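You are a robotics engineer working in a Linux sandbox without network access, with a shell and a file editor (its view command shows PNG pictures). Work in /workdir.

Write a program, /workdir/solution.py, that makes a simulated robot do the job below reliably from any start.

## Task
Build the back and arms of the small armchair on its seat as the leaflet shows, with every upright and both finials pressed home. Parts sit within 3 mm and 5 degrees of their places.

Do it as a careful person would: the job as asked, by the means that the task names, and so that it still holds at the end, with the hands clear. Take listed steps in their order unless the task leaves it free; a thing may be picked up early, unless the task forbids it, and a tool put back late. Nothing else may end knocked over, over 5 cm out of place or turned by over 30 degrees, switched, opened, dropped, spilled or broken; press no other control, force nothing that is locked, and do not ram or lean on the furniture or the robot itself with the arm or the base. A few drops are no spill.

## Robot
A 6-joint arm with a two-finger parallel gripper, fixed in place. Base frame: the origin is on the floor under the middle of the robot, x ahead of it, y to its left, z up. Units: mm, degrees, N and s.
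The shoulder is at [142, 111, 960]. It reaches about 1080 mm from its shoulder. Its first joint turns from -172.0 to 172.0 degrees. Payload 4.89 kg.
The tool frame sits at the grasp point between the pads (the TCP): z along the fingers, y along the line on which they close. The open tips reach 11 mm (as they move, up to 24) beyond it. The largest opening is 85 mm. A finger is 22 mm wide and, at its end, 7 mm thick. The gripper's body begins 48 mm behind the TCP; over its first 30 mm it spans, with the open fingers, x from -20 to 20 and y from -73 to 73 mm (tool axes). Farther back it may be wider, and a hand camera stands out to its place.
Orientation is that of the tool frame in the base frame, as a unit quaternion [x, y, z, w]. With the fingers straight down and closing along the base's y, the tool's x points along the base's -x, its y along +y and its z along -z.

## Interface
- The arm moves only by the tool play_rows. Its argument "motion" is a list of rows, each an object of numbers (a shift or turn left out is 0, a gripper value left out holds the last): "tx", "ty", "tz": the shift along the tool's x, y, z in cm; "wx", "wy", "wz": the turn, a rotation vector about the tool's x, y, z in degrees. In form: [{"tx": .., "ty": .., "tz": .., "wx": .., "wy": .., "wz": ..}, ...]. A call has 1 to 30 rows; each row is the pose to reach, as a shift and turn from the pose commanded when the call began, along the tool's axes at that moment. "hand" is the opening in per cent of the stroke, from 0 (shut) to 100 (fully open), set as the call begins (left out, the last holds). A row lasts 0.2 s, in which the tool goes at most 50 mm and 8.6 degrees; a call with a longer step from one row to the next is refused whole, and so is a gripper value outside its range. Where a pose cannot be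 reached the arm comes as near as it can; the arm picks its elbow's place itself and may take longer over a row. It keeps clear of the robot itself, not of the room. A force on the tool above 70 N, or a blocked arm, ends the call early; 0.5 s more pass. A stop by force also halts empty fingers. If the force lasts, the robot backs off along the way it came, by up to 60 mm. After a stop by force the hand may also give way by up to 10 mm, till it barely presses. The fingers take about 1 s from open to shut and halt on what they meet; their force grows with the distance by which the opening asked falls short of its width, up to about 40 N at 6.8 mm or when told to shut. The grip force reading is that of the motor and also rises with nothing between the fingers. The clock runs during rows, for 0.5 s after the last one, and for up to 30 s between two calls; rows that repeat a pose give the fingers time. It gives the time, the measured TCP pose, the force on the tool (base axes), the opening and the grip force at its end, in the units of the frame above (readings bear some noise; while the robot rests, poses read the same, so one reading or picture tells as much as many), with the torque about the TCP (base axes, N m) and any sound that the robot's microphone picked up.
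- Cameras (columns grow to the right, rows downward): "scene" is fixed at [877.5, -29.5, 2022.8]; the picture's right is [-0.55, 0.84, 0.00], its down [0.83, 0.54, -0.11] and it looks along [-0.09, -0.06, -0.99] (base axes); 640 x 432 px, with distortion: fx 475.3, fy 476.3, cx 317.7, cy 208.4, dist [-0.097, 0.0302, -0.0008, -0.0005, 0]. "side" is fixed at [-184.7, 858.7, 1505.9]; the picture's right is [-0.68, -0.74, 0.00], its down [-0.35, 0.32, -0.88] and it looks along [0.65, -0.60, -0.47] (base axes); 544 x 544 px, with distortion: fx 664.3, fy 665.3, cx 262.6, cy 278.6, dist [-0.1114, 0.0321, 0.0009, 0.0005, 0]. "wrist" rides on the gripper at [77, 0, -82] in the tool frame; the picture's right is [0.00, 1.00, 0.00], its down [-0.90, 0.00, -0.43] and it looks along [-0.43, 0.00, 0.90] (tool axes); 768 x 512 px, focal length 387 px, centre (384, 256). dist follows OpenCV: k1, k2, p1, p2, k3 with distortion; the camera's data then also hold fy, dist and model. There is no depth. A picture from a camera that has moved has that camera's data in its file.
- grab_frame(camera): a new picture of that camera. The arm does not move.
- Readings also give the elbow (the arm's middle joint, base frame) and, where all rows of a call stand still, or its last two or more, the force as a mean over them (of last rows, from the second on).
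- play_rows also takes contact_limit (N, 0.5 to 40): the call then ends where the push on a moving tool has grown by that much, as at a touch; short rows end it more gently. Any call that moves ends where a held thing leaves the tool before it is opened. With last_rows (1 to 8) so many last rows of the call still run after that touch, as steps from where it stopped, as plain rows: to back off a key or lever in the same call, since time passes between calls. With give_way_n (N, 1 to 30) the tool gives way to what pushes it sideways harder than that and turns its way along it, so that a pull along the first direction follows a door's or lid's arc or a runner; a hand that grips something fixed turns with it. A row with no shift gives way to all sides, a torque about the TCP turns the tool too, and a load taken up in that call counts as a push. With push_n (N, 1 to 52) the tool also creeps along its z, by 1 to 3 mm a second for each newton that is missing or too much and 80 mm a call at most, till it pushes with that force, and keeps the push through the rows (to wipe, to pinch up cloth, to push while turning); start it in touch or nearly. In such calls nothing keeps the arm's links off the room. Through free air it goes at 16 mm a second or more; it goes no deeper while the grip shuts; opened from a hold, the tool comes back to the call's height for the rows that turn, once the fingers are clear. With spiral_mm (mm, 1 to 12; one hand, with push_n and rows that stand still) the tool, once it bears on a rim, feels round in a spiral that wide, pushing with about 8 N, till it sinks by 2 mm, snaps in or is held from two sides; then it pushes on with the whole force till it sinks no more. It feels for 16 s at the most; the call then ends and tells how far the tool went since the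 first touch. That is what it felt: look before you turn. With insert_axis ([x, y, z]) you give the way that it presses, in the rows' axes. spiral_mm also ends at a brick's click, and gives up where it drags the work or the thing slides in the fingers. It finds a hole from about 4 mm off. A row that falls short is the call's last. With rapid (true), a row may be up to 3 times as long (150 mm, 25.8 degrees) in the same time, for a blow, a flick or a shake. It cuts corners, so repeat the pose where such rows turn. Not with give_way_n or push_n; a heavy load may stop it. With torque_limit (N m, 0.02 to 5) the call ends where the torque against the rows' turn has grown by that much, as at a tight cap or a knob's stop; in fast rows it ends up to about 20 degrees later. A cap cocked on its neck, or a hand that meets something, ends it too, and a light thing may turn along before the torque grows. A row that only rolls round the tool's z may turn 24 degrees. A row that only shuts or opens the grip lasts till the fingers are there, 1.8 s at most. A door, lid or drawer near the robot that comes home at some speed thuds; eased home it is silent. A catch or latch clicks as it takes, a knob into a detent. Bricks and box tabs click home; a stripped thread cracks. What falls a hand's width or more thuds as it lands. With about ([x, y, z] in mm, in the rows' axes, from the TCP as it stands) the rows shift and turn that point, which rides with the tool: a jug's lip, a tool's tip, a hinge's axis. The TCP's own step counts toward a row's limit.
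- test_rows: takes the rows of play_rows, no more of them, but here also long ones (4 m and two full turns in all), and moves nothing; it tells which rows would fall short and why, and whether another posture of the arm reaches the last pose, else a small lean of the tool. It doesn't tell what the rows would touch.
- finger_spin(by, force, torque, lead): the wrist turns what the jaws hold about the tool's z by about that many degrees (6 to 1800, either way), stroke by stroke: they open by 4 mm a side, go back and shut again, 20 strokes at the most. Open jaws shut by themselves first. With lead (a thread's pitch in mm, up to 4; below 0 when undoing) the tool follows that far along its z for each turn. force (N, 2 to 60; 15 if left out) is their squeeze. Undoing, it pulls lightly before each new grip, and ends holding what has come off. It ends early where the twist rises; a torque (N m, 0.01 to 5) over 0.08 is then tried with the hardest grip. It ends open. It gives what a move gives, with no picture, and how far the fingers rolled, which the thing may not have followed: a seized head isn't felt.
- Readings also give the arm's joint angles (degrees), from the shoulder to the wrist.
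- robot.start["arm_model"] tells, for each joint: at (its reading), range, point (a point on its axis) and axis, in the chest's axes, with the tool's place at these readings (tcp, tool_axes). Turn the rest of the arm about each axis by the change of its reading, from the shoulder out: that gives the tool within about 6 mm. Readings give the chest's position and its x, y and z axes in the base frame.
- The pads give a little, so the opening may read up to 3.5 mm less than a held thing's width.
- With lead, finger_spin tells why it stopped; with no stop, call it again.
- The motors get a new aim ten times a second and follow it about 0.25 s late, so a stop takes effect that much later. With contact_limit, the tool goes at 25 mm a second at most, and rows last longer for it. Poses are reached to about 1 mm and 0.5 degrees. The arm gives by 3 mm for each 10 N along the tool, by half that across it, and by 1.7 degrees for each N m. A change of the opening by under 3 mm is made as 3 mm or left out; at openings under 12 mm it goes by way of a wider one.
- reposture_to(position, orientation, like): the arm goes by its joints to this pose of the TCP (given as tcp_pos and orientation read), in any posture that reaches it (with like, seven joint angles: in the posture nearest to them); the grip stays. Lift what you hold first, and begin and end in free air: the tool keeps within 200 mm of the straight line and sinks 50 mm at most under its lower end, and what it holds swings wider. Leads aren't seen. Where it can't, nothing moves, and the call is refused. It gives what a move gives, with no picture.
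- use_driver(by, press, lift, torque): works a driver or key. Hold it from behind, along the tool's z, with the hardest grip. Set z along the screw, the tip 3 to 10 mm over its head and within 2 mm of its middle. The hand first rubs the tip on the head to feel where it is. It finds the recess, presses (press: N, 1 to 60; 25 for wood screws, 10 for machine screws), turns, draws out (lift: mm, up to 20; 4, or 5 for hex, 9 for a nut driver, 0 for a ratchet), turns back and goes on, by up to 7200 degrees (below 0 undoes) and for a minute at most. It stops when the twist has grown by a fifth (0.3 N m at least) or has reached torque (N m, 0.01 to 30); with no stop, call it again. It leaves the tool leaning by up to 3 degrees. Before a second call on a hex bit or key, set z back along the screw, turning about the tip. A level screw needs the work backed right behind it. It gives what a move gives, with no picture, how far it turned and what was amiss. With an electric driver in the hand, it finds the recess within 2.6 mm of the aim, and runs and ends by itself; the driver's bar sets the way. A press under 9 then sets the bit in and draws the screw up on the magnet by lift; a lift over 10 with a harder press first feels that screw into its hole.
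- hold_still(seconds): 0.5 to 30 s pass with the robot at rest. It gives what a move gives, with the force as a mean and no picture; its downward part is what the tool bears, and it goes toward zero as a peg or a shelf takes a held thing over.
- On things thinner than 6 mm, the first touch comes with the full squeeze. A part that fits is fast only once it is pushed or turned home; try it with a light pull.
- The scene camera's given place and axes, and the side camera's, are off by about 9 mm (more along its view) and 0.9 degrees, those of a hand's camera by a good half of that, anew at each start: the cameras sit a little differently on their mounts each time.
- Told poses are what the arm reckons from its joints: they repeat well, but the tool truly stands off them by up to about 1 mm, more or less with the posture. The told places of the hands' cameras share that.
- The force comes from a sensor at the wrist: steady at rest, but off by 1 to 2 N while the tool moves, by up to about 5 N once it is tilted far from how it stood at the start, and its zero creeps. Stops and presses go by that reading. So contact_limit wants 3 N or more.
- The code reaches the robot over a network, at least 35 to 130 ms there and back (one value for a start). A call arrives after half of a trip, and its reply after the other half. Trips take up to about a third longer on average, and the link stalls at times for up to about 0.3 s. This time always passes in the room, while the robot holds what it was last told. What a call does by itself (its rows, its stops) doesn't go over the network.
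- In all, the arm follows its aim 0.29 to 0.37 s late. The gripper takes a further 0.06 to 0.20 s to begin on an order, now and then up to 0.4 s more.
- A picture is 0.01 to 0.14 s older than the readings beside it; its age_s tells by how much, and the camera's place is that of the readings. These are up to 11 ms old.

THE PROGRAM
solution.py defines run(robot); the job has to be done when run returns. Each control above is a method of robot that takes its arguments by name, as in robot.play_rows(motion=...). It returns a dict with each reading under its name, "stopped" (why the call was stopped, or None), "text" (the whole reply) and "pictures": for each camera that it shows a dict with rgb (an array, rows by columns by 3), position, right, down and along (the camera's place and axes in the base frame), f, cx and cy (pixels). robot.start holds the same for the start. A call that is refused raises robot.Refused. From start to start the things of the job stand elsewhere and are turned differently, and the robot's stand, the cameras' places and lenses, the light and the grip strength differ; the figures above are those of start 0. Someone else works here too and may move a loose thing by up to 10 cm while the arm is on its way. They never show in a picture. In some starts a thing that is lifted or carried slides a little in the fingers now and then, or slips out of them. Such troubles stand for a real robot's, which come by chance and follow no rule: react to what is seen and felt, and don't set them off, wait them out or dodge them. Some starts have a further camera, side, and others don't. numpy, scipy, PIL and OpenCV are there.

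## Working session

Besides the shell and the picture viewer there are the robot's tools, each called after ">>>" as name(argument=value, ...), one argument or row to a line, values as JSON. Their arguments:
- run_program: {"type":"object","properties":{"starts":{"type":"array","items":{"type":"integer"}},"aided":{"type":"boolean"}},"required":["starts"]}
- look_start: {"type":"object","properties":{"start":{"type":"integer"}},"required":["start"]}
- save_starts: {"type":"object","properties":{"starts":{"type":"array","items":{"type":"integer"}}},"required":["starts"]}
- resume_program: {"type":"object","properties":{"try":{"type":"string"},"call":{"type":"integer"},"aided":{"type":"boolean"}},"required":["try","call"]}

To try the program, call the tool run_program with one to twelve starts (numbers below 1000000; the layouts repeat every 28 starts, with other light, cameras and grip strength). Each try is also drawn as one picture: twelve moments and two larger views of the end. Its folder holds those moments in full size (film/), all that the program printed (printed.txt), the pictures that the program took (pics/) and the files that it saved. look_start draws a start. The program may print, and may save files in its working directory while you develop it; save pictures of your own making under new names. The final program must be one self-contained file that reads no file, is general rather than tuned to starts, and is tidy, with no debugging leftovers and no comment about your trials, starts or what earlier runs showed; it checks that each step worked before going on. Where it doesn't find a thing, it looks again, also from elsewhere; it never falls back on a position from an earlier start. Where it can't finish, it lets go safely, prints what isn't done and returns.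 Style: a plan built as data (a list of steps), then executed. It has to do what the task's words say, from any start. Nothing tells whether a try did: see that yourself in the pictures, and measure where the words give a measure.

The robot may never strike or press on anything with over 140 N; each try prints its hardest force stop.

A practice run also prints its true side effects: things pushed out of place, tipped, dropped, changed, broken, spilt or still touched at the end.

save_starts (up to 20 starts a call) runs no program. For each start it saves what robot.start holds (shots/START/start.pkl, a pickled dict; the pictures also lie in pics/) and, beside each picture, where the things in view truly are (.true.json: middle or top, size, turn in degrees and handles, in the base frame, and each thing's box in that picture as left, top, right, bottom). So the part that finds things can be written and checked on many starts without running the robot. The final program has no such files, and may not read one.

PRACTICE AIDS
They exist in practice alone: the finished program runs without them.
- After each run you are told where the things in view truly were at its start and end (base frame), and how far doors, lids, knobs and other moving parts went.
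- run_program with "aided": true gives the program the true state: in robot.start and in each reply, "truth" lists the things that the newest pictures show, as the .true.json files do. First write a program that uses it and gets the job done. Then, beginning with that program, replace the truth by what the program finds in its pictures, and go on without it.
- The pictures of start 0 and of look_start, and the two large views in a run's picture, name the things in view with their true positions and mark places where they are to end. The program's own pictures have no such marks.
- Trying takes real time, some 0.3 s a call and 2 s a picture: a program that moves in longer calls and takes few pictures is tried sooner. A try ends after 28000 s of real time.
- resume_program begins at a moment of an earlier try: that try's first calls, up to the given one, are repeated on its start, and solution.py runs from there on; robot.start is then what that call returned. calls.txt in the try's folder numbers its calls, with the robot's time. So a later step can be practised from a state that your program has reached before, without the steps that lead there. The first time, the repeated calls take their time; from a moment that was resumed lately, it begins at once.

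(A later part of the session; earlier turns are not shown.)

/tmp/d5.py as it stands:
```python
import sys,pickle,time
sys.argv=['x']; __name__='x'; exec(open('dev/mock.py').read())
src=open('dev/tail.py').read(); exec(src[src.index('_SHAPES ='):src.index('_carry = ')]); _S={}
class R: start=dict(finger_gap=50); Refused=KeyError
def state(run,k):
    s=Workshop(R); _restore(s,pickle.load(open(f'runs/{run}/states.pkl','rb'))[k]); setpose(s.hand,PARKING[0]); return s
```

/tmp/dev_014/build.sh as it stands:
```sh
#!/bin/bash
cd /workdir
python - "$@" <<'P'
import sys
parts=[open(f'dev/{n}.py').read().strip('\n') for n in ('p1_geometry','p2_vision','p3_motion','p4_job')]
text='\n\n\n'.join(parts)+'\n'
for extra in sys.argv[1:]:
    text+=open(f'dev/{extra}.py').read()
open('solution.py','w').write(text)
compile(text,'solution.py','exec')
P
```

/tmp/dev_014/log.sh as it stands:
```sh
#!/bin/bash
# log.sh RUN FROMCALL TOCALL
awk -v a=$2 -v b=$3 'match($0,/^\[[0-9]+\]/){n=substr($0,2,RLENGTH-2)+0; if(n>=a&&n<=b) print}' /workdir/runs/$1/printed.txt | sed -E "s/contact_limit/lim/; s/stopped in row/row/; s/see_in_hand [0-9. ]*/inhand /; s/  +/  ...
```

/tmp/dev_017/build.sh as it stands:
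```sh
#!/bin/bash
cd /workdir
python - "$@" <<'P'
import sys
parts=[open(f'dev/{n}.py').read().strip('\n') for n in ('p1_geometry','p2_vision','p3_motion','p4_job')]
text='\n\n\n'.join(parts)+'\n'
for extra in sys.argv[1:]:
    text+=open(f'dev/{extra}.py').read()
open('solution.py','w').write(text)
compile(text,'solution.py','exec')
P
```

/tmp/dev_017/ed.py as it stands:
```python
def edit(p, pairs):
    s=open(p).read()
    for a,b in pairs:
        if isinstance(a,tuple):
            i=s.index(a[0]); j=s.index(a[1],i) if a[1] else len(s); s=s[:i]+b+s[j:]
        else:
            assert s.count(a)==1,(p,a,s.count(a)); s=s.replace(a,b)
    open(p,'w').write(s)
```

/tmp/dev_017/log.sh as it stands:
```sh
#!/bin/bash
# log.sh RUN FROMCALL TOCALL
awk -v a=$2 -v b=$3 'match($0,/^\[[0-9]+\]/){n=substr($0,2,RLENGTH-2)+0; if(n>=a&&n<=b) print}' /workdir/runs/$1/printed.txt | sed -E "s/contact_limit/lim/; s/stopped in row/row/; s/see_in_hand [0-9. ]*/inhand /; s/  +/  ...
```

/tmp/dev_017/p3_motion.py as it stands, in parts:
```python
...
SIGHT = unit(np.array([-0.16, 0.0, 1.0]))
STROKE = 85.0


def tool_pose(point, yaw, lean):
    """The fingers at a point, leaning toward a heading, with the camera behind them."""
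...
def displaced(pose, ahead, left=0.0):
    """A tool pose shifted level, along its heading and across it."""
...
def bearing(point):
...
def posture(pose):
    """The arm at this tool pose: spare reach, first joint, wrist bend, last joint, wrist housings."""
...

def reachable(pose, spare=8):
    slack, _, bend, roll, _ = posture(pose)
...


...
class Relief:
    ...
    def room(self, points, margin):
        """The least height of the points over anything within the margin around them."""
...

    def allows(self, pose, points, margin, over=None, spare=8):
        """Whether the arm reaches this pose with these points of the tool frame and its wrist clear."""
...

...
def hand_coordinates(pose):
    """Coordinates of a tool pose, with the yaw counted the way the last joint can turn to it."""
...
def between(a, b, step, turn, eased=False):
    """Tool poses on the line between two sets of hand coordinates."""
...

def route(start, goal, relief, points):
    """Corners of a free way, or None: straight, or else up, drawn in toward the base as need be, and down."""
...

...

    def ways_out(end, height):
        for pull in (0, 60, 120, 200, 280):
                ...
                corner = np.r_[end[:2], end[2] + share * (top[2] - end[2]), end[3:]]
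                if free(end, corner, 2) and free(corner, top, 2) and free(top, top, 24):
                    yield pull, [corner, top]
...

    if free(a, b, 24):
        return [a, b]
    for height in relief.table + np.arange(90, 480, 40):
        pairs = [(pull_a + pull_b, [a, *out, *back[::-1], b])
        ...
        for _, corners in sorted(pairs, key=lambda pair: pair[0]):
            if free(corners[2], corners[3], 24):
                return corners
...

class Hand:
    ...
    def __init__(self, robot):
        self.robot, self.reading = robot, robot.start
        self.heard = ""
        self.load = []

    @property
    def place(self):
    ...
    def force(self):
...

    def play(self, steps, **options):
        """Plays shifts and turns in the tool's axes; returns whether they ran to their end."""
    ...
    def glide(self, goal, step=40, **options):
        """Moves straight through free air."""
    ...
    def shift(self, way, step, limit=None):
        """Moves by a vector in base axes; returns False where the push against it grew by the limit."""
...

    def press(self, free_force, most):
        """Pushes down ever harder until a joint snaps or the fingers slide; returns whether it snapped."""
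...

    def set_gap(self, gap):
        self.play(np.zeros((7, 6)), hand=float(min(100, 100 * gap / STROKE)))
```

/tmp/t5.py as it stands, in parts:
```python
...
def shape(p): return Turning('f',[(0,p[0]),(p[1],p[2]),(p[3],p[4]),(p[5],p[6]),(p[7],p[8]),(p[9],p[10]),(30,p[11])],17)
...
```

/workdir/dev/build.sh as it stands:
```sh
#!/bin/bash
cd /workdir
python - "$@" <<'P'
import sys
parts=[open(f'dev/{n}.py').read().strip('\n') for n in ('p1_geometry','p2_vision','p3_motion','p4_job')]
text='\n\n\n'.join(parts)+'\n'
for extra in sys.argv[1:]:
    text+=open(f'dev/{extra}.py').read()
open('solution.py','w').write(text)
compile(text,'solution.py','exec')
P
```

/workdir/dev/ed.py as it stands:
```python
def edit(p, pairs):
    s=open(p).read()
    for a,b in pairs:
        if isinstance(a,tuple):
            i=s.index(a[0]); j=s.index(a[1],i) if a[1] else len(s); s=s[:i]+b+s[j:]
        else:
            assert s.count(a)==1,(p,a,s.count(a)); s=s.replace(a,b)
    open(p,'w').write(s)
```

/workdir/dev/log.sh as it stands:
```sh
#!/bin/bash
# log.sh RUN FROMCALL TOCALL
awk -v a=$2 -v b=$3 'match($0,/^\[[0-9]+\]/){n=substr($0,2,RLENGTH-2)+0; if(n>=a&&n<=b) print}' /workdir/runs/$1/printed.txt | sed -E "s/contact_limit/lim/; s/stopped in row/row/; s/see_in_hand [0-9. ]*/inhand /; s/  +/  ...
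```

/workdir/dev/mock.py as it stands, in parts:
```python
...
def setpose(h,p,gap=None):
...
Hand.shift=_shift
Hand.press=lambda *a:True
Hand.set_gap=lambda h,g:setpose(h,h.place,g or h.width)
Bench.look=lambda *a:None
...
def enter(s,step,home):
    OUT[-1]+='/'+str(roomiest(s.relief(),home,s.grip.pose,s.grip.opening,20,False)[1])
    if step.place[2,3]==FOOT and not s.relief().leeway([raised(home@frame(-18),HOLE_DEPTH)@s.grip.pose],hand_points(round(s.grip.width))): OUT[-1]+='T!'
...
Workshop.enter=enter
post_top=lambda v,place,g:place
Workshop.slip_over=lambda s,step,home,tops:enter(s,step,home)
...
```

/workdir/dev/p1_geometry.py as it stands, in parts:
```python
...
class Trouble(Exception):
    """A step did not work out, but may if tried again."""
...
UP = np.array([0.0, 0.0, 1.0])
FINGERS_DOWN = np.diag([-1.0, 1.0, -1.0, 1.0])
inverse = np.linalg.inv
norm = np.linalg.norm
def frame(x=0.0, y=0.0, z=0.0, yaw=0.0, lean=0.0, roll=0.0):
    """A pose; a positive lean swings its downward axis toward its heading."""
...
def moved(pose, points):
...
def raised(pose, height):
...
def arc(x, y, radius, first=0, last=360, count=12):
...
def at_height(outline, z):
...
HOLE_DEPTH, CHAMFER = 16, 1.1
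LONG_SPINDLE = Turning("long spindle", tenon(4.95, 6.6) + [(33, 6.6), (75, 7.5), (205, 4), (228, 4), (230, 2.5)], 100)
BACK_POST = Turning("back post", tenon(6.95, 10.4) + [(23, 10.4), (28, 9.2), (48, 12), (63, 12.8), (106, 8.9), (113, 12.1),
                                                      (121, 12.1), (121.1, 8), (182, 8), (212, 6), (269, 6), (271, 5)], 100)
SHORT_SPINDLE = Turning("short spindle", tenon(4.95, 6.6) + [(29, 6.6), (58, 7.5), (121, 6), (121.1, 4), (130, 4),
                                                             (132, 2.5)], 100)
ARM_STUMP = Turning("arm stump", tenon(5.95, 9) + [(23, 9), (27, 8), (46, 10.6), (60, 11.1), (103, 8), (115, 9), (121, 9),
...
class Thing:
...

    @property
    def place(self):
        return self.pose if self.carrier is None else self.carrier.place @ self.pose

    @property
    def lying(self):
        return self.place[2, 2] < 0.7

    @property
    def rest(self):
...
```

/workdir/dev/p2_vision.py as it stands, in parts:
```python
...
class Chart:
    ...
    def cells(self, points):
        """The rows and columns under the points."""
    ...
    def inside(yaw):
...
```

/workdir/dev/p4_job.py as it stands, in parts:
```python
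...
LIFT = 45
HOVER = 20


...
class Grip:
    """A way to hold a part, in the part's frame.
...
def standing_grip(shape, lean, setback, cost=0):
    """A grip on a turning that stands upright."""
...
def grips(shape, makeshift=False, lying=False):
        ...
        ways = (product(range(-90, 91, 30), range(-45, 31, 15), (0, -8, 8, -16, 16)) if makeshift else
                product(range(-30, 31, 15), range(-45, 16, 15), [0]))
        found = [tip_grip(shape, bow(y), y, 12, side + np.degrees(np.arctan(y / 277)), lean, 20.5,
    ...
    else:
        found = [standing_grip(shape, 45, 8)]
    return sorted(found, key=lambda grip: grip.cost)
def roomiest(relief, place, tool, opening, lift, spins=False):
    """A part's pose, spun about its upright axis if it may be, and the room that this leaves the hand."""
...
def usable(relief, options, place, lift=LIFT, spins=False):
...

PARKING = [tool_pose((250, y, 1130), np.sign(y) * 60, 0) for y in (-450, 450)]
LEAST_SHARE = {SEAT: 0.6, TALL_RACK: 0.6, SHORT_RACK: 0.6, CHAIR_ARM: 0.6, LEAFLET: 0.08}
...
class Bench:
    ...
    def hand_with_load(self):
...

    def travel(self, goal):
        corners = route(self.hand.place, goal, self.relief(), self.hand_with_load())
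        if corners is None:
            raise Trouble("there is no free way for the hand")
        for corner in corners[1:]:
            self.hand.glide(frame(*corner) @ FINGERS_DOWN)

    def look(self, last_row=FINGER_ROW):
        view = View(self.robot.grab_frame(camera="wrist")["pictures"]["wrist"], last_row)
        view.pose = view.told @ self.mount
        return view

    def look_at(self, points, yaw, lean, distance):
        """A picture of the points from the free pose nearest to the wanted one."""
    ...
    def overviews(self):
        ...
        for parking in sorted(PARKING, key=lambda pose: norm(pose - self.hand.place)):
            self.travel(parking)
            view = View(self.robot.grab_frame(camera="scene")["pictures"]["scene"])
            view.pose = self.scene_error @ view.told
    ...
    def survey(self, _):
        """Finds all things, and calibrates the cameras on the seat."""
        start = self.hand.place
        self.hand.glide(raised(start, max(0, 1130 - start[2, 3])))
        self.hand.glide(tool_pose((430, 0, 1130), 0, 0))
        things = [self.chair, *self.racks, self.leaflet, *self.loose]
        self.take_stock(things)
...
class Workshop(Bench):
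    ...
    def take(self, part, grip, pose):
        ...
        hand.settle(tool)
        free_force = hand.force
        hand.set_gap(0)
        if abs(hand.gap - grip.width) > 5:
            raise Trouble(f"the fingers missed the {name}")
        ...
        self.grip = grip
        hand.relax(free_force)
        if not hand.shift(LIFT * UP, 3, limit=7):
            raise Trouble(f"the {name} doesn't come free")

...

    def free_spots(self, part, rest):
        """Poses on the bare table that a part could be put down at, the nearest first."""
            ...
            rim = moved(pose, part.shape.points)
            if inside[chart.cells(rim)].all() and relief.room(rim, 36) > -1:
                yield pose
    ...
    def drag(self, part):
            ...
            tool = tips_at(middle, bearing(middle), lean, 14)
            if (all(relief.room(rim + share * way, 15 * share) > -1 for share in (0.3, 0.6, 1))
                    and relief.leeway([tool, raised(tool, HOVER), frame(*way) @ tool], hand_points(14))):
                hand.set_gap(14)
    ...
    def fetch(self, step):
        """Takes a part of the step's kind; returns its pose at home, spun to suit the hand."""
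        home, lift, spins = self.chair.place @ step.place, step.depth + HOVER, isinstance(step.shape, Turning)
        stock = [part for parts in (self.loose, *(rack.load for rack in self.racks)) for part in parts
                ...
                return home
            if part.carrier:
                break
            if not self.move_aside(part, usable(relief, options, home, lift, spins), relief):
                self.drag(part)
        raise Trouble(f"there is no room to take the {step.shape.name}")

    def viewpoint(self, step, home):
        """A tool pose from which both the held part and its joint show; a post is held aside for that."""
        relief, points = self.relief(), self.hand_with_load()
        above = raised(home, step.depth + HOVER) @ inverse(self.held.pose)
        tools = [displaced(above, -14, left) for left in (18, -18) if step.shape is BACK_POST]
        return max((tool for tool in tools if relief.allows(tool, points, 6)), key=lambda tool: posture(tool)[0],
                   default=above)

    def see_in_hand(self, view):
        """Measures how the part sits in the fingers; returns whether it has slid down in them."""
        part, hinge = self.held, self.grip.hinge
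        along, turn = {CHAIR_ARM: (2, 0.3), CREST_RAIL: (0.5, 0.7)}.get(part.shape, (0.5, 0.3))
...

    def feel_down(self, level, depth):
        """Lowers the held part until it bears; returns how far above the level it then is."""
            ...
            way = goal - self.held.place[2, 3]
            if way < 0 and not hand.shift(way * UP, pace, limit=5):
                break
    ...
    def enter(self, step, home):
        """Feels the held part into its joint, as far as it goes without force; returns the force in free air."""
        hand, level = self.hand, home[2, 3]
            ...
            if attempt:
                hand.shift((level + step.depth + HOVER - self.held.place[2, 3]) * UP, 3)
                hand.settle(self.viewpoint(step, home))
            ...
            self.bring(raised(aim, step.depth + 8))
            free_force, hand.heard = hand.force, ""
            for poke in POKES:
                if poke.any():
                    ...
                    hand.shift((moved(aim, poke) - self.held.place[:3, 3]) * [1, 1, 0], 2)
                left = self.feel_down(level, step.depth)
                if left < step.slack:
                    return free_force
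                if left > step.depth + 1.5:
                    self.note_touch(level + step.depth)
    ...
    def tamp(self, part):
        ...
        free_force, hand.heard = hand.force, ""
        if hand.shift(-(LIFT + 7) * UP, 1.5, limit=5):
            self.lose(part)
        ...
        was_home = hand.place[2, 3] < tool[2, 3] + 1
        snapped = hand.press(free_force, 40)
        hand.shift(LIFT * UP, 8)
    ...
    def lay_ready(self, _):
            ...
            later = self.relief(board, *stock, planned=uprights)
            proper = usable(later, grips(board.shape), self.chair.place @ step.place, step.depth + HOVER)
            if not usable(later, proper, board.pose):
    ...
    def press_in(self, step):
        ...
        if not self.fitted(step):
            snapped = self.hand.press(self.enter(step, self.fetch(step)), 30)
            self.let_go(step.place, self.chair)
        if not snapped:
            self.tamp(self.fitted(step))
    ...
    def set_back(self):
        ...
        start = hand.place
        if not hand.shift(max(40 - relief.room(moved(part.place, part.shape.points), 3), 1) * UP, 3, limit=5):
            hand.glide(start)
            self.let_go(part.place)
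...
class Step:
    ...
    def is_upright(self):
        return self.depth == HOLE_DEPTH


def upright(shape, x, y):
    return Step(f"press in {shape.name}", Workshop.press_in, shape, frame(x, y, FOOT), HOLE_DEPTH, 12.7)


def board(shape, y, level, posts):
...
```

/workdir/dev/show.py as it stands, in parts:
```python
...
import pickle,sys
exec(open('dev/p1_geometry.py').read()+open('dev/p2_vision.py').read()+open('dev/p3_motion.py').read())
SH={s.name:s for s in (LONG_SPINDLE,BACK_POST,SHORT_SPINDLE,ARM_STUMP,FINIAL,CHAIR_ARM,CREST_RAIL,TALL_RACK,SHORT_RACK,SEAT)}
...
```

```bash
cd /workdir; rm -rf /tmp/dev_019; cp -r dev /tmp/dev_019; python - <<'E'
import sys; sys.path.insert(0,'dev')
from ed import edit
edit('dev/p1_geometry.py',[
('(228, 4), (230, 2.5)], 100)','(228, 4), (230, 2.5)], 64)'),
('''(130, 4),
                                                             (132, 2.5)], 100)''','''(130, 4),
                                                             (132, 2.5)], 55)'''),
])
edit('dev/p3_motion.py',[
('def reachable(pose, spare=8):','def reachable(pose, spare=5):'),
('margin, over=None, spare=8):','margin, over=None, spare=5):'),
(('def route(start','    def ways_out'),'''def route(start, goal, relief, points, headroom=CLEARANCE):
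    """Corners of a free way, or None: straight, or else up, drawn in toward the base as need be, and down."""
    a, b = hand_coordinates(start), hand_coordinates(goal)
    known = {}

    def free(first, last, margin=CLEARANCE, over=headroom):
        key = (*first, *last, margin)
        if key not in known:
            known[key] = all(relief.allows(pose, points, margin, over, 1) for pose in between(first, last, 9, 3))
        return known[key]

'''),
('if free(end, corner, 2) and free(corner, top, 2) and free(top, top, 24):','if free(top, top) and free(end, corner, 2, 2) and free(corner, top, 2, 2):'),
('if free(a, b, 24):','if free(a, b):'),
('if free(corners[2], corners[3], 24):','if free(corners[2], corners[3]):'),
('np.arange(90, 480, 40)','np.arange(90, 520, 40)'),
('STROKE = 85.0\n','STROKE = 85.0\nCLEARANCE = 24\n'),
('''        self.heard = ""
        self.load = []
''','''        self.heard = ""
        self.load = []
        self.free_force = np.zeros(3)
'''),
('''    def play(self, steps''','''    @property
    def push(self):
        return self.force - self.free_force

    def tare(self):
        """Takes the present force as that of free air."""
        self.free_force = self.force

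    def play(self, steps'''),
(('    def press(self, free_force','    def set_gap'),'''    def lift(self, height):
        """Moves up; returns False where something holds the hand down or the load leaves it."""
        level = self.place[2, 3] + height
        for _ in range(8):
            if self.shift((level - self.place[2, 3]) * UP, 3, limit=6):
                return True
            if self.push[2] < -5 or "left the tool" in str(self.reading["stopped"]):
                break
        return False

    def press(self, most):
        """Pushes down ever harder until a joint snaps or the fingers slide; returns whether it snapped."""
        pushes = [0, 0]
        for _ in range(14):
            pushes.append(self.push[2])
            if "snap" in self.heard or pushes[-1] > most or 10 < pushes[-1] < pushes[-3] + 1:
                break
            self.shift(-2.5 * UP, 1)
        self.relax()
        return "snap" in self.heard

    def relax(self):
        """Gives way until the force is back at its value in free air."""
        for _ in range(4):
            if norm(self.push) < 3.5:
                return
            self.shift(self.push * [0.2, 0.2, 0.4], 3)

'''),
])
edit('dev/p4_job.py',[
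('HOVER = 20\n','HOVER = 30\n'),
('product(range(-30, 31, 15), range(-45, 16, 15), [0]))','product(range(-40, 41, 10), range(-45, 16, 15), [0]))'),
('PARKING = [','MIDWAY = tool_pose((450, 0, 1130), 0, 0)\nPARKING = ['),
(('    def travel(self, goal):','    def look(self'),'''    def travel(self, goal):
        """Moves by a free way; a load is carried high and lowered gently, as it may slide down in the fingers."""
        hand, relief, points = self.hand, self.relief(), self.hand_with_load()
        corners = (hand.load and route(hand.place, goal, relief, points, CLEARANCE + HOVER)
                   or route(hand.place, goal, relief, points))
        if corners is None:
            raise Trouble("there is no free way for the hand")
        for corner in corners[1:]:
            gently = hand.load and len(corners) > 2 and corner is corners[-1]
            hand.glide(frame(*corner) @ FINGERS_DOWN, **({"contact_limit": 8} if gently else {}))
        hand.tare()

'''),
('''            self.travel(parking)
''','''            self.travel(MIDWAY)
            self.travel(parking)
'''),
('''        start = self.hand.place
        self.hand.glide(raised(start, max(0, 1130 - start[2, 3])))
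        self.hand.glide(tool_pose((430, 0, 1130), 0, 0))
''','''        self.hand.glide(raised(self.hand.place, max(0, MIDWAY[2, 3] - self.hand.place[2, 3])))
'''),
('''        free_force = hand.force
        hand.set_gap(0)
''','''        hand.tare()
        hand.set_gap(0)
'''),
('''        hand.relax(free_force)
        if not hand.shift(LIFT * UP, 3, limit=7):
''','''        hand.relax()
        if not hand.lift(LIFT):
'''),
(('    def free_spots','        here = '),'''    def on_table(self, points):
        """Whether all points lie over the table, well within its edges."""
        chart, top = self.table_top
        return all(top[chart.cells(points + offset)].all() for offset in at_height(arc(0, 0, 32, count=4), 0))

    def free_spots(self, part, rest):
        """Poses on the bare table that a part could be put down at, the nearest first."""
        relief = self.relief(part)
'''),
('if inside[chart.cells(rim)].all() and relief','if self.on_table(rim) and relief'),
('if (all(relief.room(rim + share','if (self.on_table(middle[None] + 2 * way) and all(relief.room(rim + share'),
('''way, 15 * share) > -1 for share in (0.3, 0.6, 1))
''','''way, 15 * share) > -1 for share in (0.3, 0.6, 1))
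'''),
('self.chair.place @ step.place, step.depth + HOVER, isinstance','self.chair.place @ step.place, step.lift, isinstance'),
('''            if part.carrier:
                break
            if not self.move_aside(part, usable(relief, options, home, lift, spins), relief):
''','''            proper = usable(relief, options, home, lift, spins)
            if part.carrier or not proper:
                break
            if not self.move_aside(part, proper, relief):
'''),
(('    def viewpoint(','    def see_in_hand'),'''    def viewpoint(self, step, home):
        """A tool pose from which the held part and its joint show; a post is held aside, a board short of the posts."""
        relief, points = self.relief(), self.hand_with_load()
        above = raised(home, step.lift) @ inverse(self.held.pose)
        if isinstance(step.shape, Board):
            return home @ frame(-45, 0, 10) @ inverse(home) @ above
        tools = [displaced(above, -14, left) for left in (18, -18) if step.shape is BACK_POST]
        return max((tool for tool in tools if relief.allows(tool, points, 6)), key=lambda tool: posture(tool)[0],
                   default=above)

'''),
('goes without force; returns the force in free air."""','goes without force."""'),
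('hand.shift((level + step.depth + HOVER - self.held.place[2, 3]) * UP, 3)','hand.shift((level + step.lift - self.held.place[2, 3]) * UP, 3)'),
('''            free_force, hand.heard = hand.force, ""
            for poke''','''            hand.tare()
            for poke'''),
('''                    return free_force
''','''                    return
'''),
('''        free_force, hand.heard = hand.force, ""
        if hand.shift(-(LIFT + 7)''','''        if hand.shift(-(LIFT + 7)'''),
('hand.press(free_force, 40)','hand.press(40)'),
('self.chair.place @ step.place, step.depth + HOVER)','self.chair.place @ step.place, step.lift)'),
('''            snapped = self.hand.press(self.enter(step, self.fetch(step)), 30)
''','''            self.enter(step, self.fetch(step))
            snapped = self.hand.press(30)
'''),
('''        if not hand.shift(max(40 - relief.room(moved(part.place, part.shape.points), 3), 1) * UP, 3, limit=5):
''','''        if not hand.lift(max(40 - relief.room(moved(part.place, part.shape.points), 3), 1)):
'''),
('''        return self.depth == HOLE_DEPTH
''','''        return self.depth == HOLE_DEPTH

    @property
    def lift(self):
        """How far above its place the part is brought in."""
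        return self.depth + (HOVER if self.is_upright else 14 if isinstance(self.shape, Board) else 20)
'''),
])
edit('dev/p3_motion.py',[('''        """Takes the present force as that of free air."""
        self.free_force = self.force
''','''        """Takes the present force as that of free air, and listens afresh."""
        self.free_force, self.heard = self.force, ""
''')])
edit('dev/mock.py',[('Hand.press=lambda *a:True','Hand.press=lambda *a:True\nHand.lift=lambda h,z:setpose(h,raised(h.place,z))'),
("s.grip.pose,s.grip.opening,20,False)","s.grip.pose,s.grip.opening,step.lift,False)"),
("post_top=lambda v,place,g:place","post_top=lambda v,place,g:(1,place)")])
E
grep -n "HOVER" dev/p4_job.py; seq 0 27 | xargs -P2 -n7 python dev/mock.py 2>&1 | sort -n | cut -c1-330
```

```text
5:HOVER = 30
146:        corners = (hand.load and route(hand.place, goal, relief, points, CLEARANCE + HOVER)
363:                    and relief.leeway([tool, raised(tool, HOVER), frame(*way) @ tool], hand_points(14))):
365:                self.travel(raised(tool, HOVER))
366:                if hand.shift(-(HOVER + 6) * UP, 1.5, limit=4):
370:                hand.shift(HOVER * UP, 8)
672:        return self.depth + (HOVER if self.is_upright else 14 if isinstance(self.shape, Board) else 20)
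0 [899. -42.] 12/12 12/6 12/3 12/6 12/9 12/9 12/12 12/12 12/12 12/12 12/12 12(-125,0,-0,0)/12 DRAG55 DRAG55 12(-125,0,-0,0)/12 12(0,-90,-0,0)->[760. 440.] 12(43,98,-30,0)/9 12(30)/9 12(30)/9 t=41/31
1 [797. -53.] 12/12 12/9 12/3 12/9 12/6 12/12 12/12 12/12 12/12 12/12 12/12 9(-125,0,-0,0)/12 12(-130,0,20,0)/12 12(0,-90,-0,0)/9 12(30)/12 12(30)/12 t=11/2
2 [845.   1.] 12/12 12/3 12/3 12/6 12/6 12/9 12/12 12/12 12/12 12/12 12/12 12(-125,0,-0,0)/12 12(-125,0,-0,0)/12 12(2,-90,15,0)/9 12(30)/12 12(30)/12 t=13/2
3 hidden
4 [847. -52.] 12(63,-78,30,-16)->[800. 320.] 12/12 12/9 12/6 12/9 12/6 12/12 12/12 12/12 12/12 12/12 12/12 12(-125,0,-0,0)/12 12(-125,0,-0,0)/12 12(0,-90,-0,0)/6 12(30)/12 12(30)/12 t=17/6
5 [801.  51.] 12/12 12/9 12/3 12/12 12/6 12/12 12/12 12/12 12/12 12/12 12/12 12(-125,0,-0,0)/12 12(-125,0,-0,0)/12 12(0,90,-0,0)/9 12(30)/9 12(30)/12 t=13/2
6 [ 800. -103.] 12(-41,180,15,0)->[ 600. -520.] 12/12 12/3 12/6 12/9 12/12 12/12 12/12 12/12 12/12 12/12 12/12 12(-125,0,-0,0)/12 12(-125,0,-0,0)/12 12(0,-90,-0,0)/9 12(30)/12 12(30)/12 t=9/2
7 [896. -47.] 12/12 12/9 12/3 12/9 12/3 12/12 12/12 12/12 12/12 12/12 12/12 12(-125,0,-0,0)/12 12(-125,0,-0,0)/12 12(-30,-96,-0,8)->[760. 360.] 12(33,96,-30,0)/9 12(30)/12 12(30)/12 t=18/7
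8 [ 793. -102.] 12/12 12/6 12/3 12/6 12/6 12/9 12/12 12/12 12/12 12/12 12/12 12(-125,0,-0,0)/12 12(-125,0,-0,0)/12 12(0,-90,-0,0)/9 12(30)/9 12(30)/9 t=13/3
9 [802.   1.] 12/12 12/9 12/3 12/12 12/9 12/12 12/12 12/12 12/12 12/12 12/12 12(-125,0,-0,0)/12 12(-125,0,-0,0)/12 12(0,-90,-0,0)/9 12(30)/12 12(30)/12 t=10/2
10 [ 796. -153.] 12/12 12/6 12/6 12/6 12/12 12/9 12/12 12/12 12/12 12/12 12/12 12(-125,0,-0,0)/12 12(-125,0,-0,0)/12 12(0,90,-0,0)/6 6(30)/9 12(30)/12 t=9/1
11 [ 899. -150.] 12/12 12/6 12/3 12/6 12/6 12/9 12/12 12/12 12/12 12/12 12/12 12(-127,0,10,0)/12 DRAG55 DRAG55 DRAG55 12(-125,0,-0,0)/12 12(0,90,-0,0)->[800. 280.] 12(13,92,-30,0)/12 12(30)/12 12(30)/12 t=27/12
12 [ 853. -101.] 12/12 12/9 12/6 12/6 12/6 12/9 12/12 12/12 12/12 12/12 12/12 3(-125,0,-0,0)/12 12(-125,0,-0,0)/12 12(-2,-90,-15,0)/9 12(30)/12 12(30)/12 t=12/1
13 [845.  45.] 12/12 12/9 12/6 12/9 12/9 12/12 12/12 12/12 12/12 12/12 12/12 9(-106,0,-15,0)/9 12(-125,0,-0,0)/12 12(0,90,-0,0)/9 12(30)/12 12(30)/12 t=10/2
14 [ 798. -101.] 12/12 12/6 12/12 12/6 12/12 12/9 12/12 12/12 12/12 12/12 12/12 3(-125,0,-0,0)/12 12(-125,0,-0,0)/12 12(0,-90,-0,0)/9 12(30)/12 12(30)/12 t=9/1
15 [857. -11.] 12/12 12/6 12/6 12/6 12/12 12/9 12/12 12/12 12/12 12/12 12/12 12(-125,0,-0,0)/12 6(-125,0,-0,0)/12 12(0,-90,-0,0)/9 9(30)/12 12(30)/12 t=9/1
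16 [ 898. -150.] 12(-3,90,30,0)->[720. 320.] 12/12 12/6 12/3 12/6 12/6 12/9 12/12 12/12 12/12 12/12 12/12 DRAG55 12(-121,0,-15,0)/12 12(-127,0,10,0)/12 12(13,92,-30,0)/12 12(30)/9 12(30)/12 t=13/4
17 [ 850. -100.] 12/12 12/6 12/9 12/9 12/12 12/12 12/12 12/12 12/12 12/12 12/12 12(-125,0,-0,0)/12 12(-127,0,10,0)/12 12(0,-90,-0,0)/9 12(30)/12 12(30)/12 t=12/2
18 hidden
19 [845.  -3.] 12/12 12/9 12/3 12/6 12/9 12/9 12/12 12/12 12/12 12/12 12/12 3(-130,0,20,0)/12 12(-127,0,10,0)/12 12(0,90,-0,0)/9 12(30)/12 12(30)/12 t=12/2
20 hidden
21 [ 896. -100.] 12(-38,0,-30,0)->[680. 240.] 12/12 12/3 12/3 12/6 12/12 12/9 12/12 12/12 12/12 12/12 12/12 12(-125,0,-0,0)/12 6(-145,0,-0,0)/12 12(0,-90,-0,0)->[760. 320.] 12(42,98,-15,0)/9 12(30)/12 12(30)/12 t=34/22
22 [ 897. -100.] 12(-89,0,-30,0)->[ 680. -440.] 12/12 12/6 12/6 12/9 12/6 12/12 12/12 12/12 12/12 12/12 12/12 12(-125,0,-0,0)/12 3(-110,0,-0,0)/12 12(0,90,-0,0)->[800. 320.] 12(13,92,-30,0)/12 12(30)/9 12(30)/9 t=16/7
23 [745. -50.] 12/12 12/9 12/3 12/12 12/3 12/12 12/12 12/12 12/12 12/12 12/12 12(-125,0,-0,0)/12 12(-125,0,-0,0)/12 12(0,-90,-0,0)/9 12(30)/12 12(30)/12 t=10/2
24 [ 751. -146.] 12/12 12/9 12/6 12/9 12/9 12/12 12/12 12/12 12/12 12/12 12/12 12(-125,0,-0,0)/12 12(-121,0,-15,0)/12 12(0,-90,-0,0)/9 12(30)/12 12(30)/12 t=12/3
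25 [804.  43.] 12/12 12/6 12/3 12/6 12/9 12/9 12/12 12/12 12/12 12/12 12/12 12(-125,0,-0,0)/12 12(-125,0,-0,0)/12 12(0,-90,-0,0)/9 12(30)/12 12(30)/12 t=10/1
26 [850. -99.] 12(-91,180,15,0)->[ 640. -600.] 12/12 12/9 12/3 12/9 12/6 12/12 12/12 12/12 12/12 12/12 12/12 12(-125,0,-0,0)/12 12(-125,0,-0,0)/12 12(0,-90,-0,0)/9 12(30)/9 12(30)/9 t=13/2
27 [799.  57.] 12/12 12/9 12/3 12/9 12/6 12/12 12/12 12/12 12/12 12/12 12/12 9(-125,0,-0,0)/12 12(-125,0,-0,0)/12 12(0,-90,-0,0)/9 12(30)/9 12(30)/9 t=10/2
```

```bash
cd /workdir; cat > /tmp/d8.py <<'E'
exec(open('/tmp/d5.py').read())
for k in (3,4,5,6):
  s=state('019_start1',k); step=PLAN[k]; home=s.chair.place@step.place; relief=s.relief()
  for c in (64,100):
    LONG_SPINDLE.held_at=c
    g=standing_grip(LONG_SPINDLE,45,8)
    print(k,c,[roomiest(relief,frame(*home[:3,3],bearing(home[:3,3])+t),g.pose,g.opening,step.lift)[1] for t in range(-75,76,5)])
E
python /tmp/d8.py
```

```text
3 64 [0, 0, 0, 0, 0, 0, 0, 0, 0, 0, 0, 0, 0, 0, 0, 0, 0, 3, 3, 3, 3, 0, 0, 0, 0, 0, 3, 3, 3, 9, 9]
3 100 [0, 0, 0, 0, 0, 0, 0, 0, 0, 0, 0, 0, 0, 0, 0, 0, 0, 3, 3, 6, 3, 3, 0, 0, 0, 0, 0, 3, 3, 6, 9]
4 64 [0, 0, 0, 0, 0, 0, 0, 0, 0, 0, 0, 3, 3, 3, 3, 0, 0, 0, 0, 0, 0, 0, 0, 0, 0, 0, 0, 0, 0, 0, 0]
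4 100 [0, 0, 0, 0, 0, 0, 0, 0, 0, 0, 0, 3, 3, 6, 3, 0, 0, 0, 0, 0, 0, 0, 0, 0, 0, 0, 0, 0, 0, 0, 0]
5 64 [0, 0, 0, 0, 0, 0, 0, 0, 0, 0, 0, 0, 0, 0, 0, 0, 3, 3, 3, 3, 3, 0, 0, 0, 3, 3, 6, 6, 6, 9, 9]
5 100 [0, 0, 0, 0, 0, 0, 0, 0, 0, 0, 0, 0, 0, 0, 0, 0, 3, 6, 6, 3, 3, 0, 0, 0, 3, 3, 6, 6, 6, 9, 9]
6 64 [0, 0, 0, 0, 0, 0, 6, 3, 3, 3, 0, 3, 3, 3, 6, 3, 0, 0, 0, 0, 0, 0, 0, 0, 0, 0, 0, 0, 0, 0, 0]
6 100 [0, 0, 0, 0, 0, 0, 6, 3, 3, 3, 0, 3, 3, 3, 6, 3, 0, 0, 0, 0, 0, 0, 0, 0, 0, 0, 0, 0, 0, 0, 0]
```

```bash
cd /workdir; sed -i 's/standing_grip(shape, 45, 8)/standing_grip(shape, 45, 11)/' dev/p4_job.py; cat > dev/x_slide.py <<'E'

_SLIDES = [0, 3, 6, 12, 22, 0, 12, 0, 8, 0, 15]
_UNTIL = 12
_take0 = Workshop.take


def _take1(self, part, grip, pose):
    n = _SLIDES.pop(0) if _SLIDES and part.carrier else 0
    if not n:
        return _take0(self, part, grip, pose)
    _take0(self, part, Grip(raised(grip.pose, n), grip.hinge, grip.width), pose)
    _say("INJECTED", n)
    part.pose = part.pose @ frame(z=n)
    self.grip = grip


Workshop.take = _take1
E
dev/build.sh tail x_slide
```

```text
(no output)
```

>>> run_program(
  starts=[19,23],
  aided=true,
)

```text
start 19: the program ran to its end; ended at 1032 s after 421 calls; force stops 0; side effects: none; picture: runs/022_start19/film.png
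truly, at the start (base frame, mm): chair arm middle [816.0, -372.0, 749.0], turned -92.0 degrees; chair arm middle [930.0, -464.0, 749.0], turned -91.0 degrees; curved crest rail middle [808.0, 427.0, 761.0], turned -170.0 degrees; back post middle [884.0, 295.0, 883.0], turned -88.0 degrees; back post middle [886.0, 239.0, 883.0], turned -88.0 degrees; long spindle middle [828.0, 294.0, 863.0], turned -88.0 degrees; long spindle middle [830.0, 238.0, 863.0], turned -88.0 degrees; long spindle middle [772.0, 292.0, 863.0], turned -88.0 degrees; long spindle middle [774.0, 236.0, 863.0], turned -88.0 degrees; long spindle middle [717.0, 262.0, 863.0], turned -88.0 degrees; arm stump middle [800.0, -245.0, 814.0], turned -96.0 degrees; arm stump middle [794.0, -301.0, 814.0], turned -96.0 degrees; short spindle middle [745.0, -239.0, 814.0], turned -96.0 degrees; short spindle middle [739.0, -295.0, 814.0], turned -96.0 degrees; ball finial middle [689.0, -234.0, 791.0], turned -96.0 degrees; ball finial middle [683.0, -289.0, 791.0], turned -96.0 degrees
truly, at the end (base frame, mm): chair arm middle [816.0, -372.0, 749.0], turned -92.0 degrees; chair arm middle [930.0, -464.0, 749.0], turned -91.0 degrees; curved crest rail middle [808.0, 427.0, 761.0], turned -170.0 degrees; back post middle [848.0, 120.0, 882.0], turned -142.0 degrees; back post middle [848.0, -120.0, 882.0], turned -73.0 degrees; long spindle middle [864.0, 76.0, 861.0], turned -173.0 degrees; long spindle middle [864.0, -76.0, 861.0], turned -105.0 degrees; long spindle middle [872.0, 38.0, 861.0], turned -117.0 degrees; long spindle middle [872.0, -38.0, 861.0], turned -44.0 degrees; long spindle middle [874.0, 0.0, 861.0], turned -109.0 degrees; arm stump middle [682.0, -120.0, 812.0], turned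 -88.0 degrees; arm stump middle [682.0, 120.0, 812.0], turned -63.0 degrees; short spindle middle [765.0, -120.0, 813.0], turned -86.0 degrees; short spindle middle [765.0, 120.0, 812.0], turned -64.0 degrees; ball finial middle [689.0, -233.0, 791.0], turned -96.0 degrees; ball finial middle [683.0, -289.0, 791.0], turned -96.0 degrees
press<press_in  [674.2 118.  872.9] F [ 1.3  0.9 12.6] M0.02 gap 17.6 32.7   
[417]    shift<press<press_in  [674.4 118.3 869.2] F [1.2 0.5 8.8] M0.02 gap 17.6 32.6  snap 
[418]    shift<relax<press  [674.4 118.3 869.2] F [2.7 0.5 0.2] M0.08 gap 17.6 32.6   
[419]    set_gap<let_go<press_in {'hand': 35.3} [674.4 118.3 869.2] F [ 2.   0.4 -1.3] M0.03 gap 30.4 0.0   
.                                                                                                                                                                                                                                                                                                                                                                                                                                                                                                                                                                                                                                                                                                                            
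.                                                                                                                                                                                                                                                                                                                                                                                                                                                                                                                                                                                                                                                                                                                            
.                                                                                                                                                                                                                                                                                                                                                                                                                                                                                                                                                                                                                                                                                                                            
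calls 421 real 633 cpu 62

start 23: the program ran to its end; ended at 1097 s after 456 calls; force stops 0; side effects: none; picture: runs/022_start23/film.png
truly, at the start (base frame, mm): chair arm middle [771.0, -449.0, 749.0], turned -86.0 degrees; chair arm middle [691.0, -575.0, 749.0], turned 111.0 degrees; curved crest rail middle [809.0, 388.0, 761.0], turned -14.0 degrees; back post middle [728.0, 232.0, 883.0], turned -91.0 degrees; back post middle [727.0, 176.0, 883.0], turned -91.0 degrees; long spindle middle [672.0, 233.0, 863.0], turned -91.0 degrees; long spindle middle [671.0, 178.0, 863.0], turned -91.0 degrees; long spindle middle [616.0, 235.0, 863.0], turned -91.0 degrees; long spindle middle [615.0, 179.0, 863.0], turned -91.0 degrees; long spindle middle [559.0, 208.0, 863.0], turned -91.0 degrees; arm stump middle [785.0, -277.0, 814.0], turned -89.0 degrees; arm stump middle [786.0, -333.0, 814.0], turned -89.0 degrees; short spindle middle [729.0, -279.0, 814.0], turned -89.0 degrees; short spindle middle [730.0, -335.0, 814.0], turned -89.0 degrees; ball finial middle [673.0, -280.0, 791.0], turned -89.0 degrees; ball finial middle [674.0, -336.0, 791.0], turned -89.0 degrees
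truly, at the end (base frame, mm): chair arm middle [771.0, -449.0, 749.0], turned -86.0 degrees; chair arm middle [691.0, -575.0, 749.0], turned 111.0 degrees; curved crest rail middle [809.0, 388.0, 761.0], turned -14.0 degrees; back post middle [748.0, 70.0, 882.0], turned -148.0 degrees; back post middle [748.0, -170.0, 882.0], turned -74.0 degrees; long spindle middle [764.0, 26.0, 861.0], turned -109.0 degrees; long spindle middle [764.0, -126.0, 861.0], turned -47.0 degrees; long spindle middle [771.0, -12.0, 861.0], turned -119.0 degrees; long spindle middle [771.0, -88.0, 862.0], turned -51.0 degrees; long spindle middle [774.0, -50.0, 861.0], turned -104.0 degrees; arm stump middle [582.0, -170.0, 812.0], turned -93.0 degrees; arm stump middle [582.0, 70.0, 812.0], turned -76.0 degrees; short spindle middle [665.0, -170.0, 813.0], turned -83.0 degrees; short spindle middle [665.0, 70.0, 812.0], turned -64.0 degrees; ball finial middle [673.0, -280.0, 791.0], turned -89.0 degrees; ball finial middle [674.0, -336.0, 791.0], turned -89.0 degrees
press_in  [573.   71.1 873.1] F [-5.  -2.8 16.9] M0.50 gap 16.8 43.7   
[451]    shift<press<press_in  [573.3  70.8 869.7] F [-4.4 -2.9 15.1] M0.48 gap 16.8 43.5  snap 
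[452]    shift<relax<press  [573.6  70.8 869.8] F [-3.2 -3.1  3.8] M0.47 gap 16.8 43.9   
[453]    set_gap<let_go<press_in {'hand': 35.3} [573.7  70.8 869.8] F [-4.3 -3.2  3.2] M0.46 gap 30.4 0.0   
.                                                                                                                                                                                                                                                                                                                                                                                                                                                                                                                                                                                                                                                                                                                            
.                                                                                                                                                                                                                                                                                                                                                                                                                                                                                                                                                                                                                                                                                                                            
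.                                                                                                                                                                                                                                                                                                                                                                                                                                                                                                                                                                                                                                                                                                                            
calls 456 real 687 cpu 62
```

```bash
cd /workdir; python dev/steps.py '022_*' | cut -c1-600; grep -hE "=== step|INJ|see_in_hand|joint|TROUBLE" runs/022_start19/printed.txt | sed -E 's/ +/ /g; s/see_in_hand//; s/fit#[0-9]+//' | cut -c1-170
```

```text
022_start19 |0:|1:|2:13 12*|3:19 10*|4:TO 11*|5:TO 13*|6:TO 5*|7:11*|8:![268]gap23.0 TO 5*.|10:TO 5*|11:13 11*|12:TO 11*
022_start23 |0:|1:|2:13 11*|3:TO 10*|4:TO 5*|5:TO 13*|6:TO 5*|7:TO 5*|8:TO 11*.|10:TO 11*|11:TO 5*|12:TO 13 15 13 16 16 16 14 10*
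[0] === step 0 find the parts t=0
[17] === step 1 lay the boards ready t=49
[32] === step 2 press in long spindle t=85
[55]   0.88 long spindle moved [-0.5 1.1 0. 0.1 0.3 -0. ] share 0.88 yaw -0.3 true-fit [-0.6 -1.2 -0.5] yaw -110.0 tilt 0
[55] joint [ 0. -0.5]
[62]   0.94 long spindle moved [ 0.4 0.5 0. 0. -0.4 -0. ] share 0.94 yaw -0.0 true-fit [-0.7 -0.9 -0. ] yaw -110.0 tilt 0
[62] joint [ 0. -0.2]
[74] === step 3 press in long spindle t=179
[86] INJECTED 3
[92]   0.78 0.78 long spindle moved [-4.6 0.6 0.1 0.1 3.7 -0. ] share 0.78 yaw 62.4 true-fit [-1.7 -2.6 -3.3] yaw -44.0 tilt 0
[92] joint [-0.2 -0.7]
[100]   0.74 0.74 long spindle moved [ 4.5 0.1 0.2 -0.1 -4.1 -0. ] share 0.94 yaw 62.4 true-fit [ 1.1 0.6 -0.7] yaw -44.0 tilt 4
[100] joint [-0.4 -0.6]
[114] === step 4 press in long spindle t=279
[126] INJECTED 6
[132]   0.66 0.66 long spindle moved [ 0.8 1. -7.2 0.2 -0.7 0. ] share 0.99 yaw -7.3 true-fit [ 0.4 -1.1 0.2] yaw -117.0 tilt 0
[139]   0.85 long spindle moved [-1.4 0.1 0. -0. 1. 0. ] share 0.85 yaw -7.4 true-fit [-0. -0.9 -0.2] yaw -117.0 tilt 1
[139] joint [ 0.2 -0.5]
[151] === step 5 press in long spindle t=368
[159] INJECTED 12
[165]   0.53 0.53 long spindle moved [ 0. 0.7 -12.5 -0.1 -0.1 0. ] share 0.96 yaw -0.4 true-fit [ 0.1 -0.4 -0.2] yaw -106.0 tilt 0
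[172]   0.93 long spindle moved [-1.2 -0. 0. -0.1 0.9 0. ] share 0.93 yaw -0.5 true-fit [-0.5 -0.6 -0.6] yaw -106.0 tilt 0
[172] joint [-0.2 -0.6]
[186] === step 6 press in long spindle t=457
[196] INJECTED 22
[202]   0.37 0.37 long spindle moved [ 0.7 0.3 -24.1 -0.4 -0.7 -0. ] share 0.93 yaw -64.5 true-fit [-0.2 -0.4 1.3] yaw -174.0 tilt 1
[211]   0.84 0.84 long spindle moved [-2.2 0.3 0. -0.1 1.7 0. ] share 0.84 yaw -64.5 true-fit [-1.4 0.2 -0.7] yaw -174.0 tilt 1
[211] joint [ 0.8 -0.4]
[222] === step 7 press in back post t=552
[241]   0.88 back post moved [-0.3 -0.2 0. -0.4 0.1 0. ] share 0.88 yaw 31.6 true-fit [-0.3 -0.6 -0.7] yaw -73.0 tilt 0
[241] joint [-0.1 -0.4]
[254] === step 8 press in back post t=631
[266] INJECTED 12
[272]   0.22 0.22 back post moved [ 0.9 0.7 -14.8 -0. -0.6 -0. ] share 0.77 yaw -36.0 true-fit [-0.2 -0.3 0.3] yaw -142.0 tilt 0
[281]   0.85 0.85 back post moved [-1.5 0.2 0. -0. 0.8 -0. ] share 0.85 yaw -36.3 true-fit [-0.8 -0.8 -0.8] yaw -142.0 tilt 0
[281] joint [ 0.7 -0.3]
[292] === step 9 press in short spindle t=734
[310]   0.93 short spindle moved [ 0.2 0.9 0. 0.1 -0.3 0. ] share 0.93 yaw -9.6 true-fit [ 0.3 -0.7 -0.1] yaw -86.0 tilt 0
[310] joint [-0.1 0.1]
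[320] === step 10 press in short spindle t=797
[328] INJECTED 8
[334]   0.58 0.58 short spindle moved [ 1.1 0.5 -6.3 -0.1 -1.1 -0. ] share 0.98 yaw 9.6 true-fit [ 0.3 -0.6 0.3] yaw -64.0 tilt 0
[342]   0.97 short spindle moved [-0.6 0.2 0. -0. 0.4 -0. ] share 0.97 yaw 9.6 true-fit [ 0.4 -0. 0.1] yaw -64.0 tilt 1
[342] joint [ 0.5 -0.3]
[352] === step 11 press in arm stump t=874
[368]   0.93 arm stump moved [ 0.1 1.1 0. 0.2 -0.1 -0. ] share 0.93 yaw -11.2 true-fit [-0. -0.9 -0.5] yaw -89.0 tilt 0
[368] joint [-0.1 0. ]
[377]   0.94 arm stump moved [-0.3 -0.3 0. -0.1 0.1 -0. ] share 0.94 yaw -10.7 true-fit [ 0.2 -0.1 -1. ] yaw -88.0 tilt 0
[377] joint [-0.2 -0.1]
[389] === step 12 press in arm stump t=954
[397] INJECTED 15
[403]   0.38 0.38 arm stump moved [ 1.1 0.3 -15.5 -0.2 -0.6 -0. ] share 0.96 yaw 10.5 true-fit [ 0.1 -0.7 -0.2] yaw -63.0 tilt 1
[410]   0.97 arm stump moved [-0.5 -0.1 0. -0.1 0.3 0. ] share 0.97 yaw 10.7 true-fit [-0.2 -0.4 -0.6] yaw -63.0 tilt 1
[410] joint [0. 0.]
```

```bash
cd /workdir; grep -n "=== step 12" runs/022_start23/printed.txt; dev/log.sh 022_start23 398 452 150 | grep -v "set_gap"
```

```text
226:[393] === step 12 press in arm stump t=955
[398] fit#45 confirm arm stump moved [-0. 0.1 0. 0. 0. -0.] share 0.99 yaw -24.6 true-fit [0. -0.1 -1.1] yaw -89.0 tilt 0
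[403] shift<lift<take lim: 6 [778.7 -329.3 916.7] F [-3.7 -2.4 1.9] M0.40 gap 17.2 44.3 
[403] INJECTED 15
[409] fit#46 inhand arm stump moved [0.4 -0.3 -16.1 -0.4 -0.3 -0.] share 0.96 yaw -12.2 true-fit [-0.5 -0.2 -0.4] yaw -76.0 tilt 1
[413] shift<touch_off<enter lim: 4 [556.7 74.8 885.6] F [-4.2 -3.2 3.1] M0.47 gap 16.8 43.6 row 16: touch 
[414] shift<enter [556.8 74.7 915.6] F [-4.7 -3.3 2.3] M0.51 gap 16.8 44.2 
[418] fit#47 inhand arm stump moved [-0.6 -0. 0. -0.1 0.3 -0.] share 0.94 yaw -12.0 true-fit [0.3 -0.4 -1.] yaw -76.0 tilt 0
[418] joint [0. 0.]
[420] shift<feel_down<_feel2 lim: 5 [574. 71. 882.7] F [-4.4 -3.1 2.4] M0.45 gap 16.8 44.4 row 13: touch 
[420] left 13.2
[421] shift<enter [573.9 70.9 886.4] F [-4.2 -3.7 2.4] M0.50 gap 16.8 43.8 
[422] shift<enter [575.7 69.7 886.3] F [-4.4 -3.2 2.5] M0.45 gap 16.8 44.0 
[423] shift<feel_down<_feel2 lim: 5 [575.6 70. 884.5] F [-4.8 -3.5 2.2] M0.50 gap 16.8 43.8 row 6: touch 
[423] left 15.0
[424] shift<enter [576. 70.7 888.5] F [-4.4 -3.4 1.8] M0.48 gap 16.8 44.0 
[425] shift<enter [575.6 71.8 888.5] F [-4.5 -3. 2.] M0.46 gap 16.8 44.5 
[426] shift<feel_down<_feel2 lim: 5 [575. 71.4 882.6] F [-4.9 -4.1 2.8] M0.30 gap 16.8 43.7 row 9: touch 
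[426] left 13.1
[427] shift<enter [575.6 72.3 886.7] F [-4.4 -3.4 2.1] M0.48 gap 16.8 43.7 
[428] shift<enter [572.7 72.9 886.6] F [-4.4 -3.5 2.3] M0.50 gap 16.8 43.7 
[429] shift<feel_down<_feel2 lim: 5 [572.7 72.9 885.6] F [-3.8 -3.1 2.9] M0.45 gap 16.8 43.5 row 5: touch 
[429] left 16.1
[430] shift<enter [572.8 72.9 889.] F [-4.3 -3.8 2.4] M0.49 gap 16.8 43.9 
[431] shift<enter [571.5 71. 889.1] F [-4. -3.4 2.6] M0.47 gap 16.8 43.8 
[432] shift<feel_down<_feel2 lim: 5 [570.8 71.5 885.5] F [-4.2 -3.7 3.4] M0.51 gap 16.8 44.0 row 7: touch 
[432] left 16.0
[433] shift<enter [570.7 71.4 889.] F [-4.2 -3.4 2.6] M0.48 gap 16.8 44.0 
[434] shift<enter [572. 68.5 889.1] F [-4.4 -3.2 2.6] M0.44 gap 16.8 43.9 
[435] shift<feel_down<_feel2 lim: 5 [572.2 68.8 885.3] F [-3.9 -3.5 3.2] M0.48 gap 16.8 44.0 row 7: touch 
[435] left 15.8
[436] shift<enter [572.1 68.8 889.3] F [-4.1 -3.6 2.2] M0.50 gap 16.8 44.0 
[437] shift<enter [574.4 68.5 889.] F [-4.3 -3.4 2.4] M0.49 gap 16.8 44.4 
[438] shift<feel_down<_feel2 lim: 5 [574.7 69.4 883.] F [-3.8 -2.5 3.1] M0.63 gap 16.8 44.3 row 9: touch 
[438] left 13.5
[439] shift<enter [574.1 68.7 915.] F [-4.5 -3.2 1.8] M0.49 gap 16.8 44.2 
[442] fit#48 inhand arm stump moved [-1.5 0.5 0. 0.3 0.8 -0.] share 0.99 yaw -12.5 true-fit [0.1 -0.6 -1.1] yaw -76.0 tilt 1
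[442] joint [0. 0.]
[445] shift<feel_down<_feel2 lim: 5 [573.9 70.6 880.] F [-4.8 -3.2 7.1] M0.54 gap 16.8 43.5 row 16: touch 
[445] left 10.5
[446] shift<press [573.7 70.7 879.8] F [-4.7 -3.3 7.5] M0.47 gap 16.8 43.6 
[447] shift<press [573.8 71. 876.1] F [-4.1 -2.9 5.3] M0.50 gap 16.8 43.3 
[448] shift<press [573.6 70.9 875.1] F [-4.6 -2.9 9.4] M0.47 gap 16.8 44.4 
[449] shift<press [573.3 70.9 874.1] F [-4.8 -2.9 12.6] M0.49 gap 16.8 43.9 
[450] shift<press [573. 71.1 873.1] F [-5. -2.8 16.9] M0.50 gap 16.8 43.7 
[451] shift<press [573.3 70.8 869.7] F [-4.4 -2.9 15.1] M0.48 gap 16.8 43.5 snap 
[452] shift<relax<press [573.6 70.8 869.8] F [-3.2 -3.1 3.8] M0.47 gap 16.8 43.9 
```

```bash
cd /workdir; python - <<'E'
import sys; sys.path.insert(0,'dev')
from ed import edit
edit('dev/p4_job.py',[
('def feel_down(self, level, depth):','def feel_down(self, level, depth, limit=5):'),
('hand.shift(way * UP, pace, limit=5):','hand.shift(way * UP, pace, limit):'),
('''                left = self.feel_down(level, step.depth)
''','''                left = self.feel_down(level, step.depth)
                if step.slack <= left < step.depth - 1:  # on the chamfer, which guides it in
                    left = self.feel_down(level, step.depth, 9)
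'''),
])
E
dev/build.sh tail; sed -n 140,156p dev/p4_job.py
```

```text
        return np.vstack([hand_points(round(self.hand.gap))]
                         + [moved(part.pose, part.shape.points) for part in self.hand.load])

    def travel(self, goal):
        """Moves by a free way; a load is carried high and lowered gently, as it may slide down in the fingers."""
        hand, relief, points = self.hand, self.relief(), self.hand_with_load()
        corners = (hand.load and route(hand.place, goal, relief, points, CLEARANCE + HOVER)
                   or route(hand.place, goal, relief, points))
        if corners is None:
            raise Trouble("there is no free way for the hand")
        for corner in corners[1:]:
            gently = hand.load and len(corners) > 2 and corner is corners[-1]
            hand.glide(frame(*corner) @ FINGERS_DOWN, **({"contact_limit": 8} if gently else {}))
        hand.tare()

    def look(self, last_row=FINGER_ROW):
        view = View(self.robot.grab_frame(camera="wrist")["pictures"]["wrist"], last_row)
```

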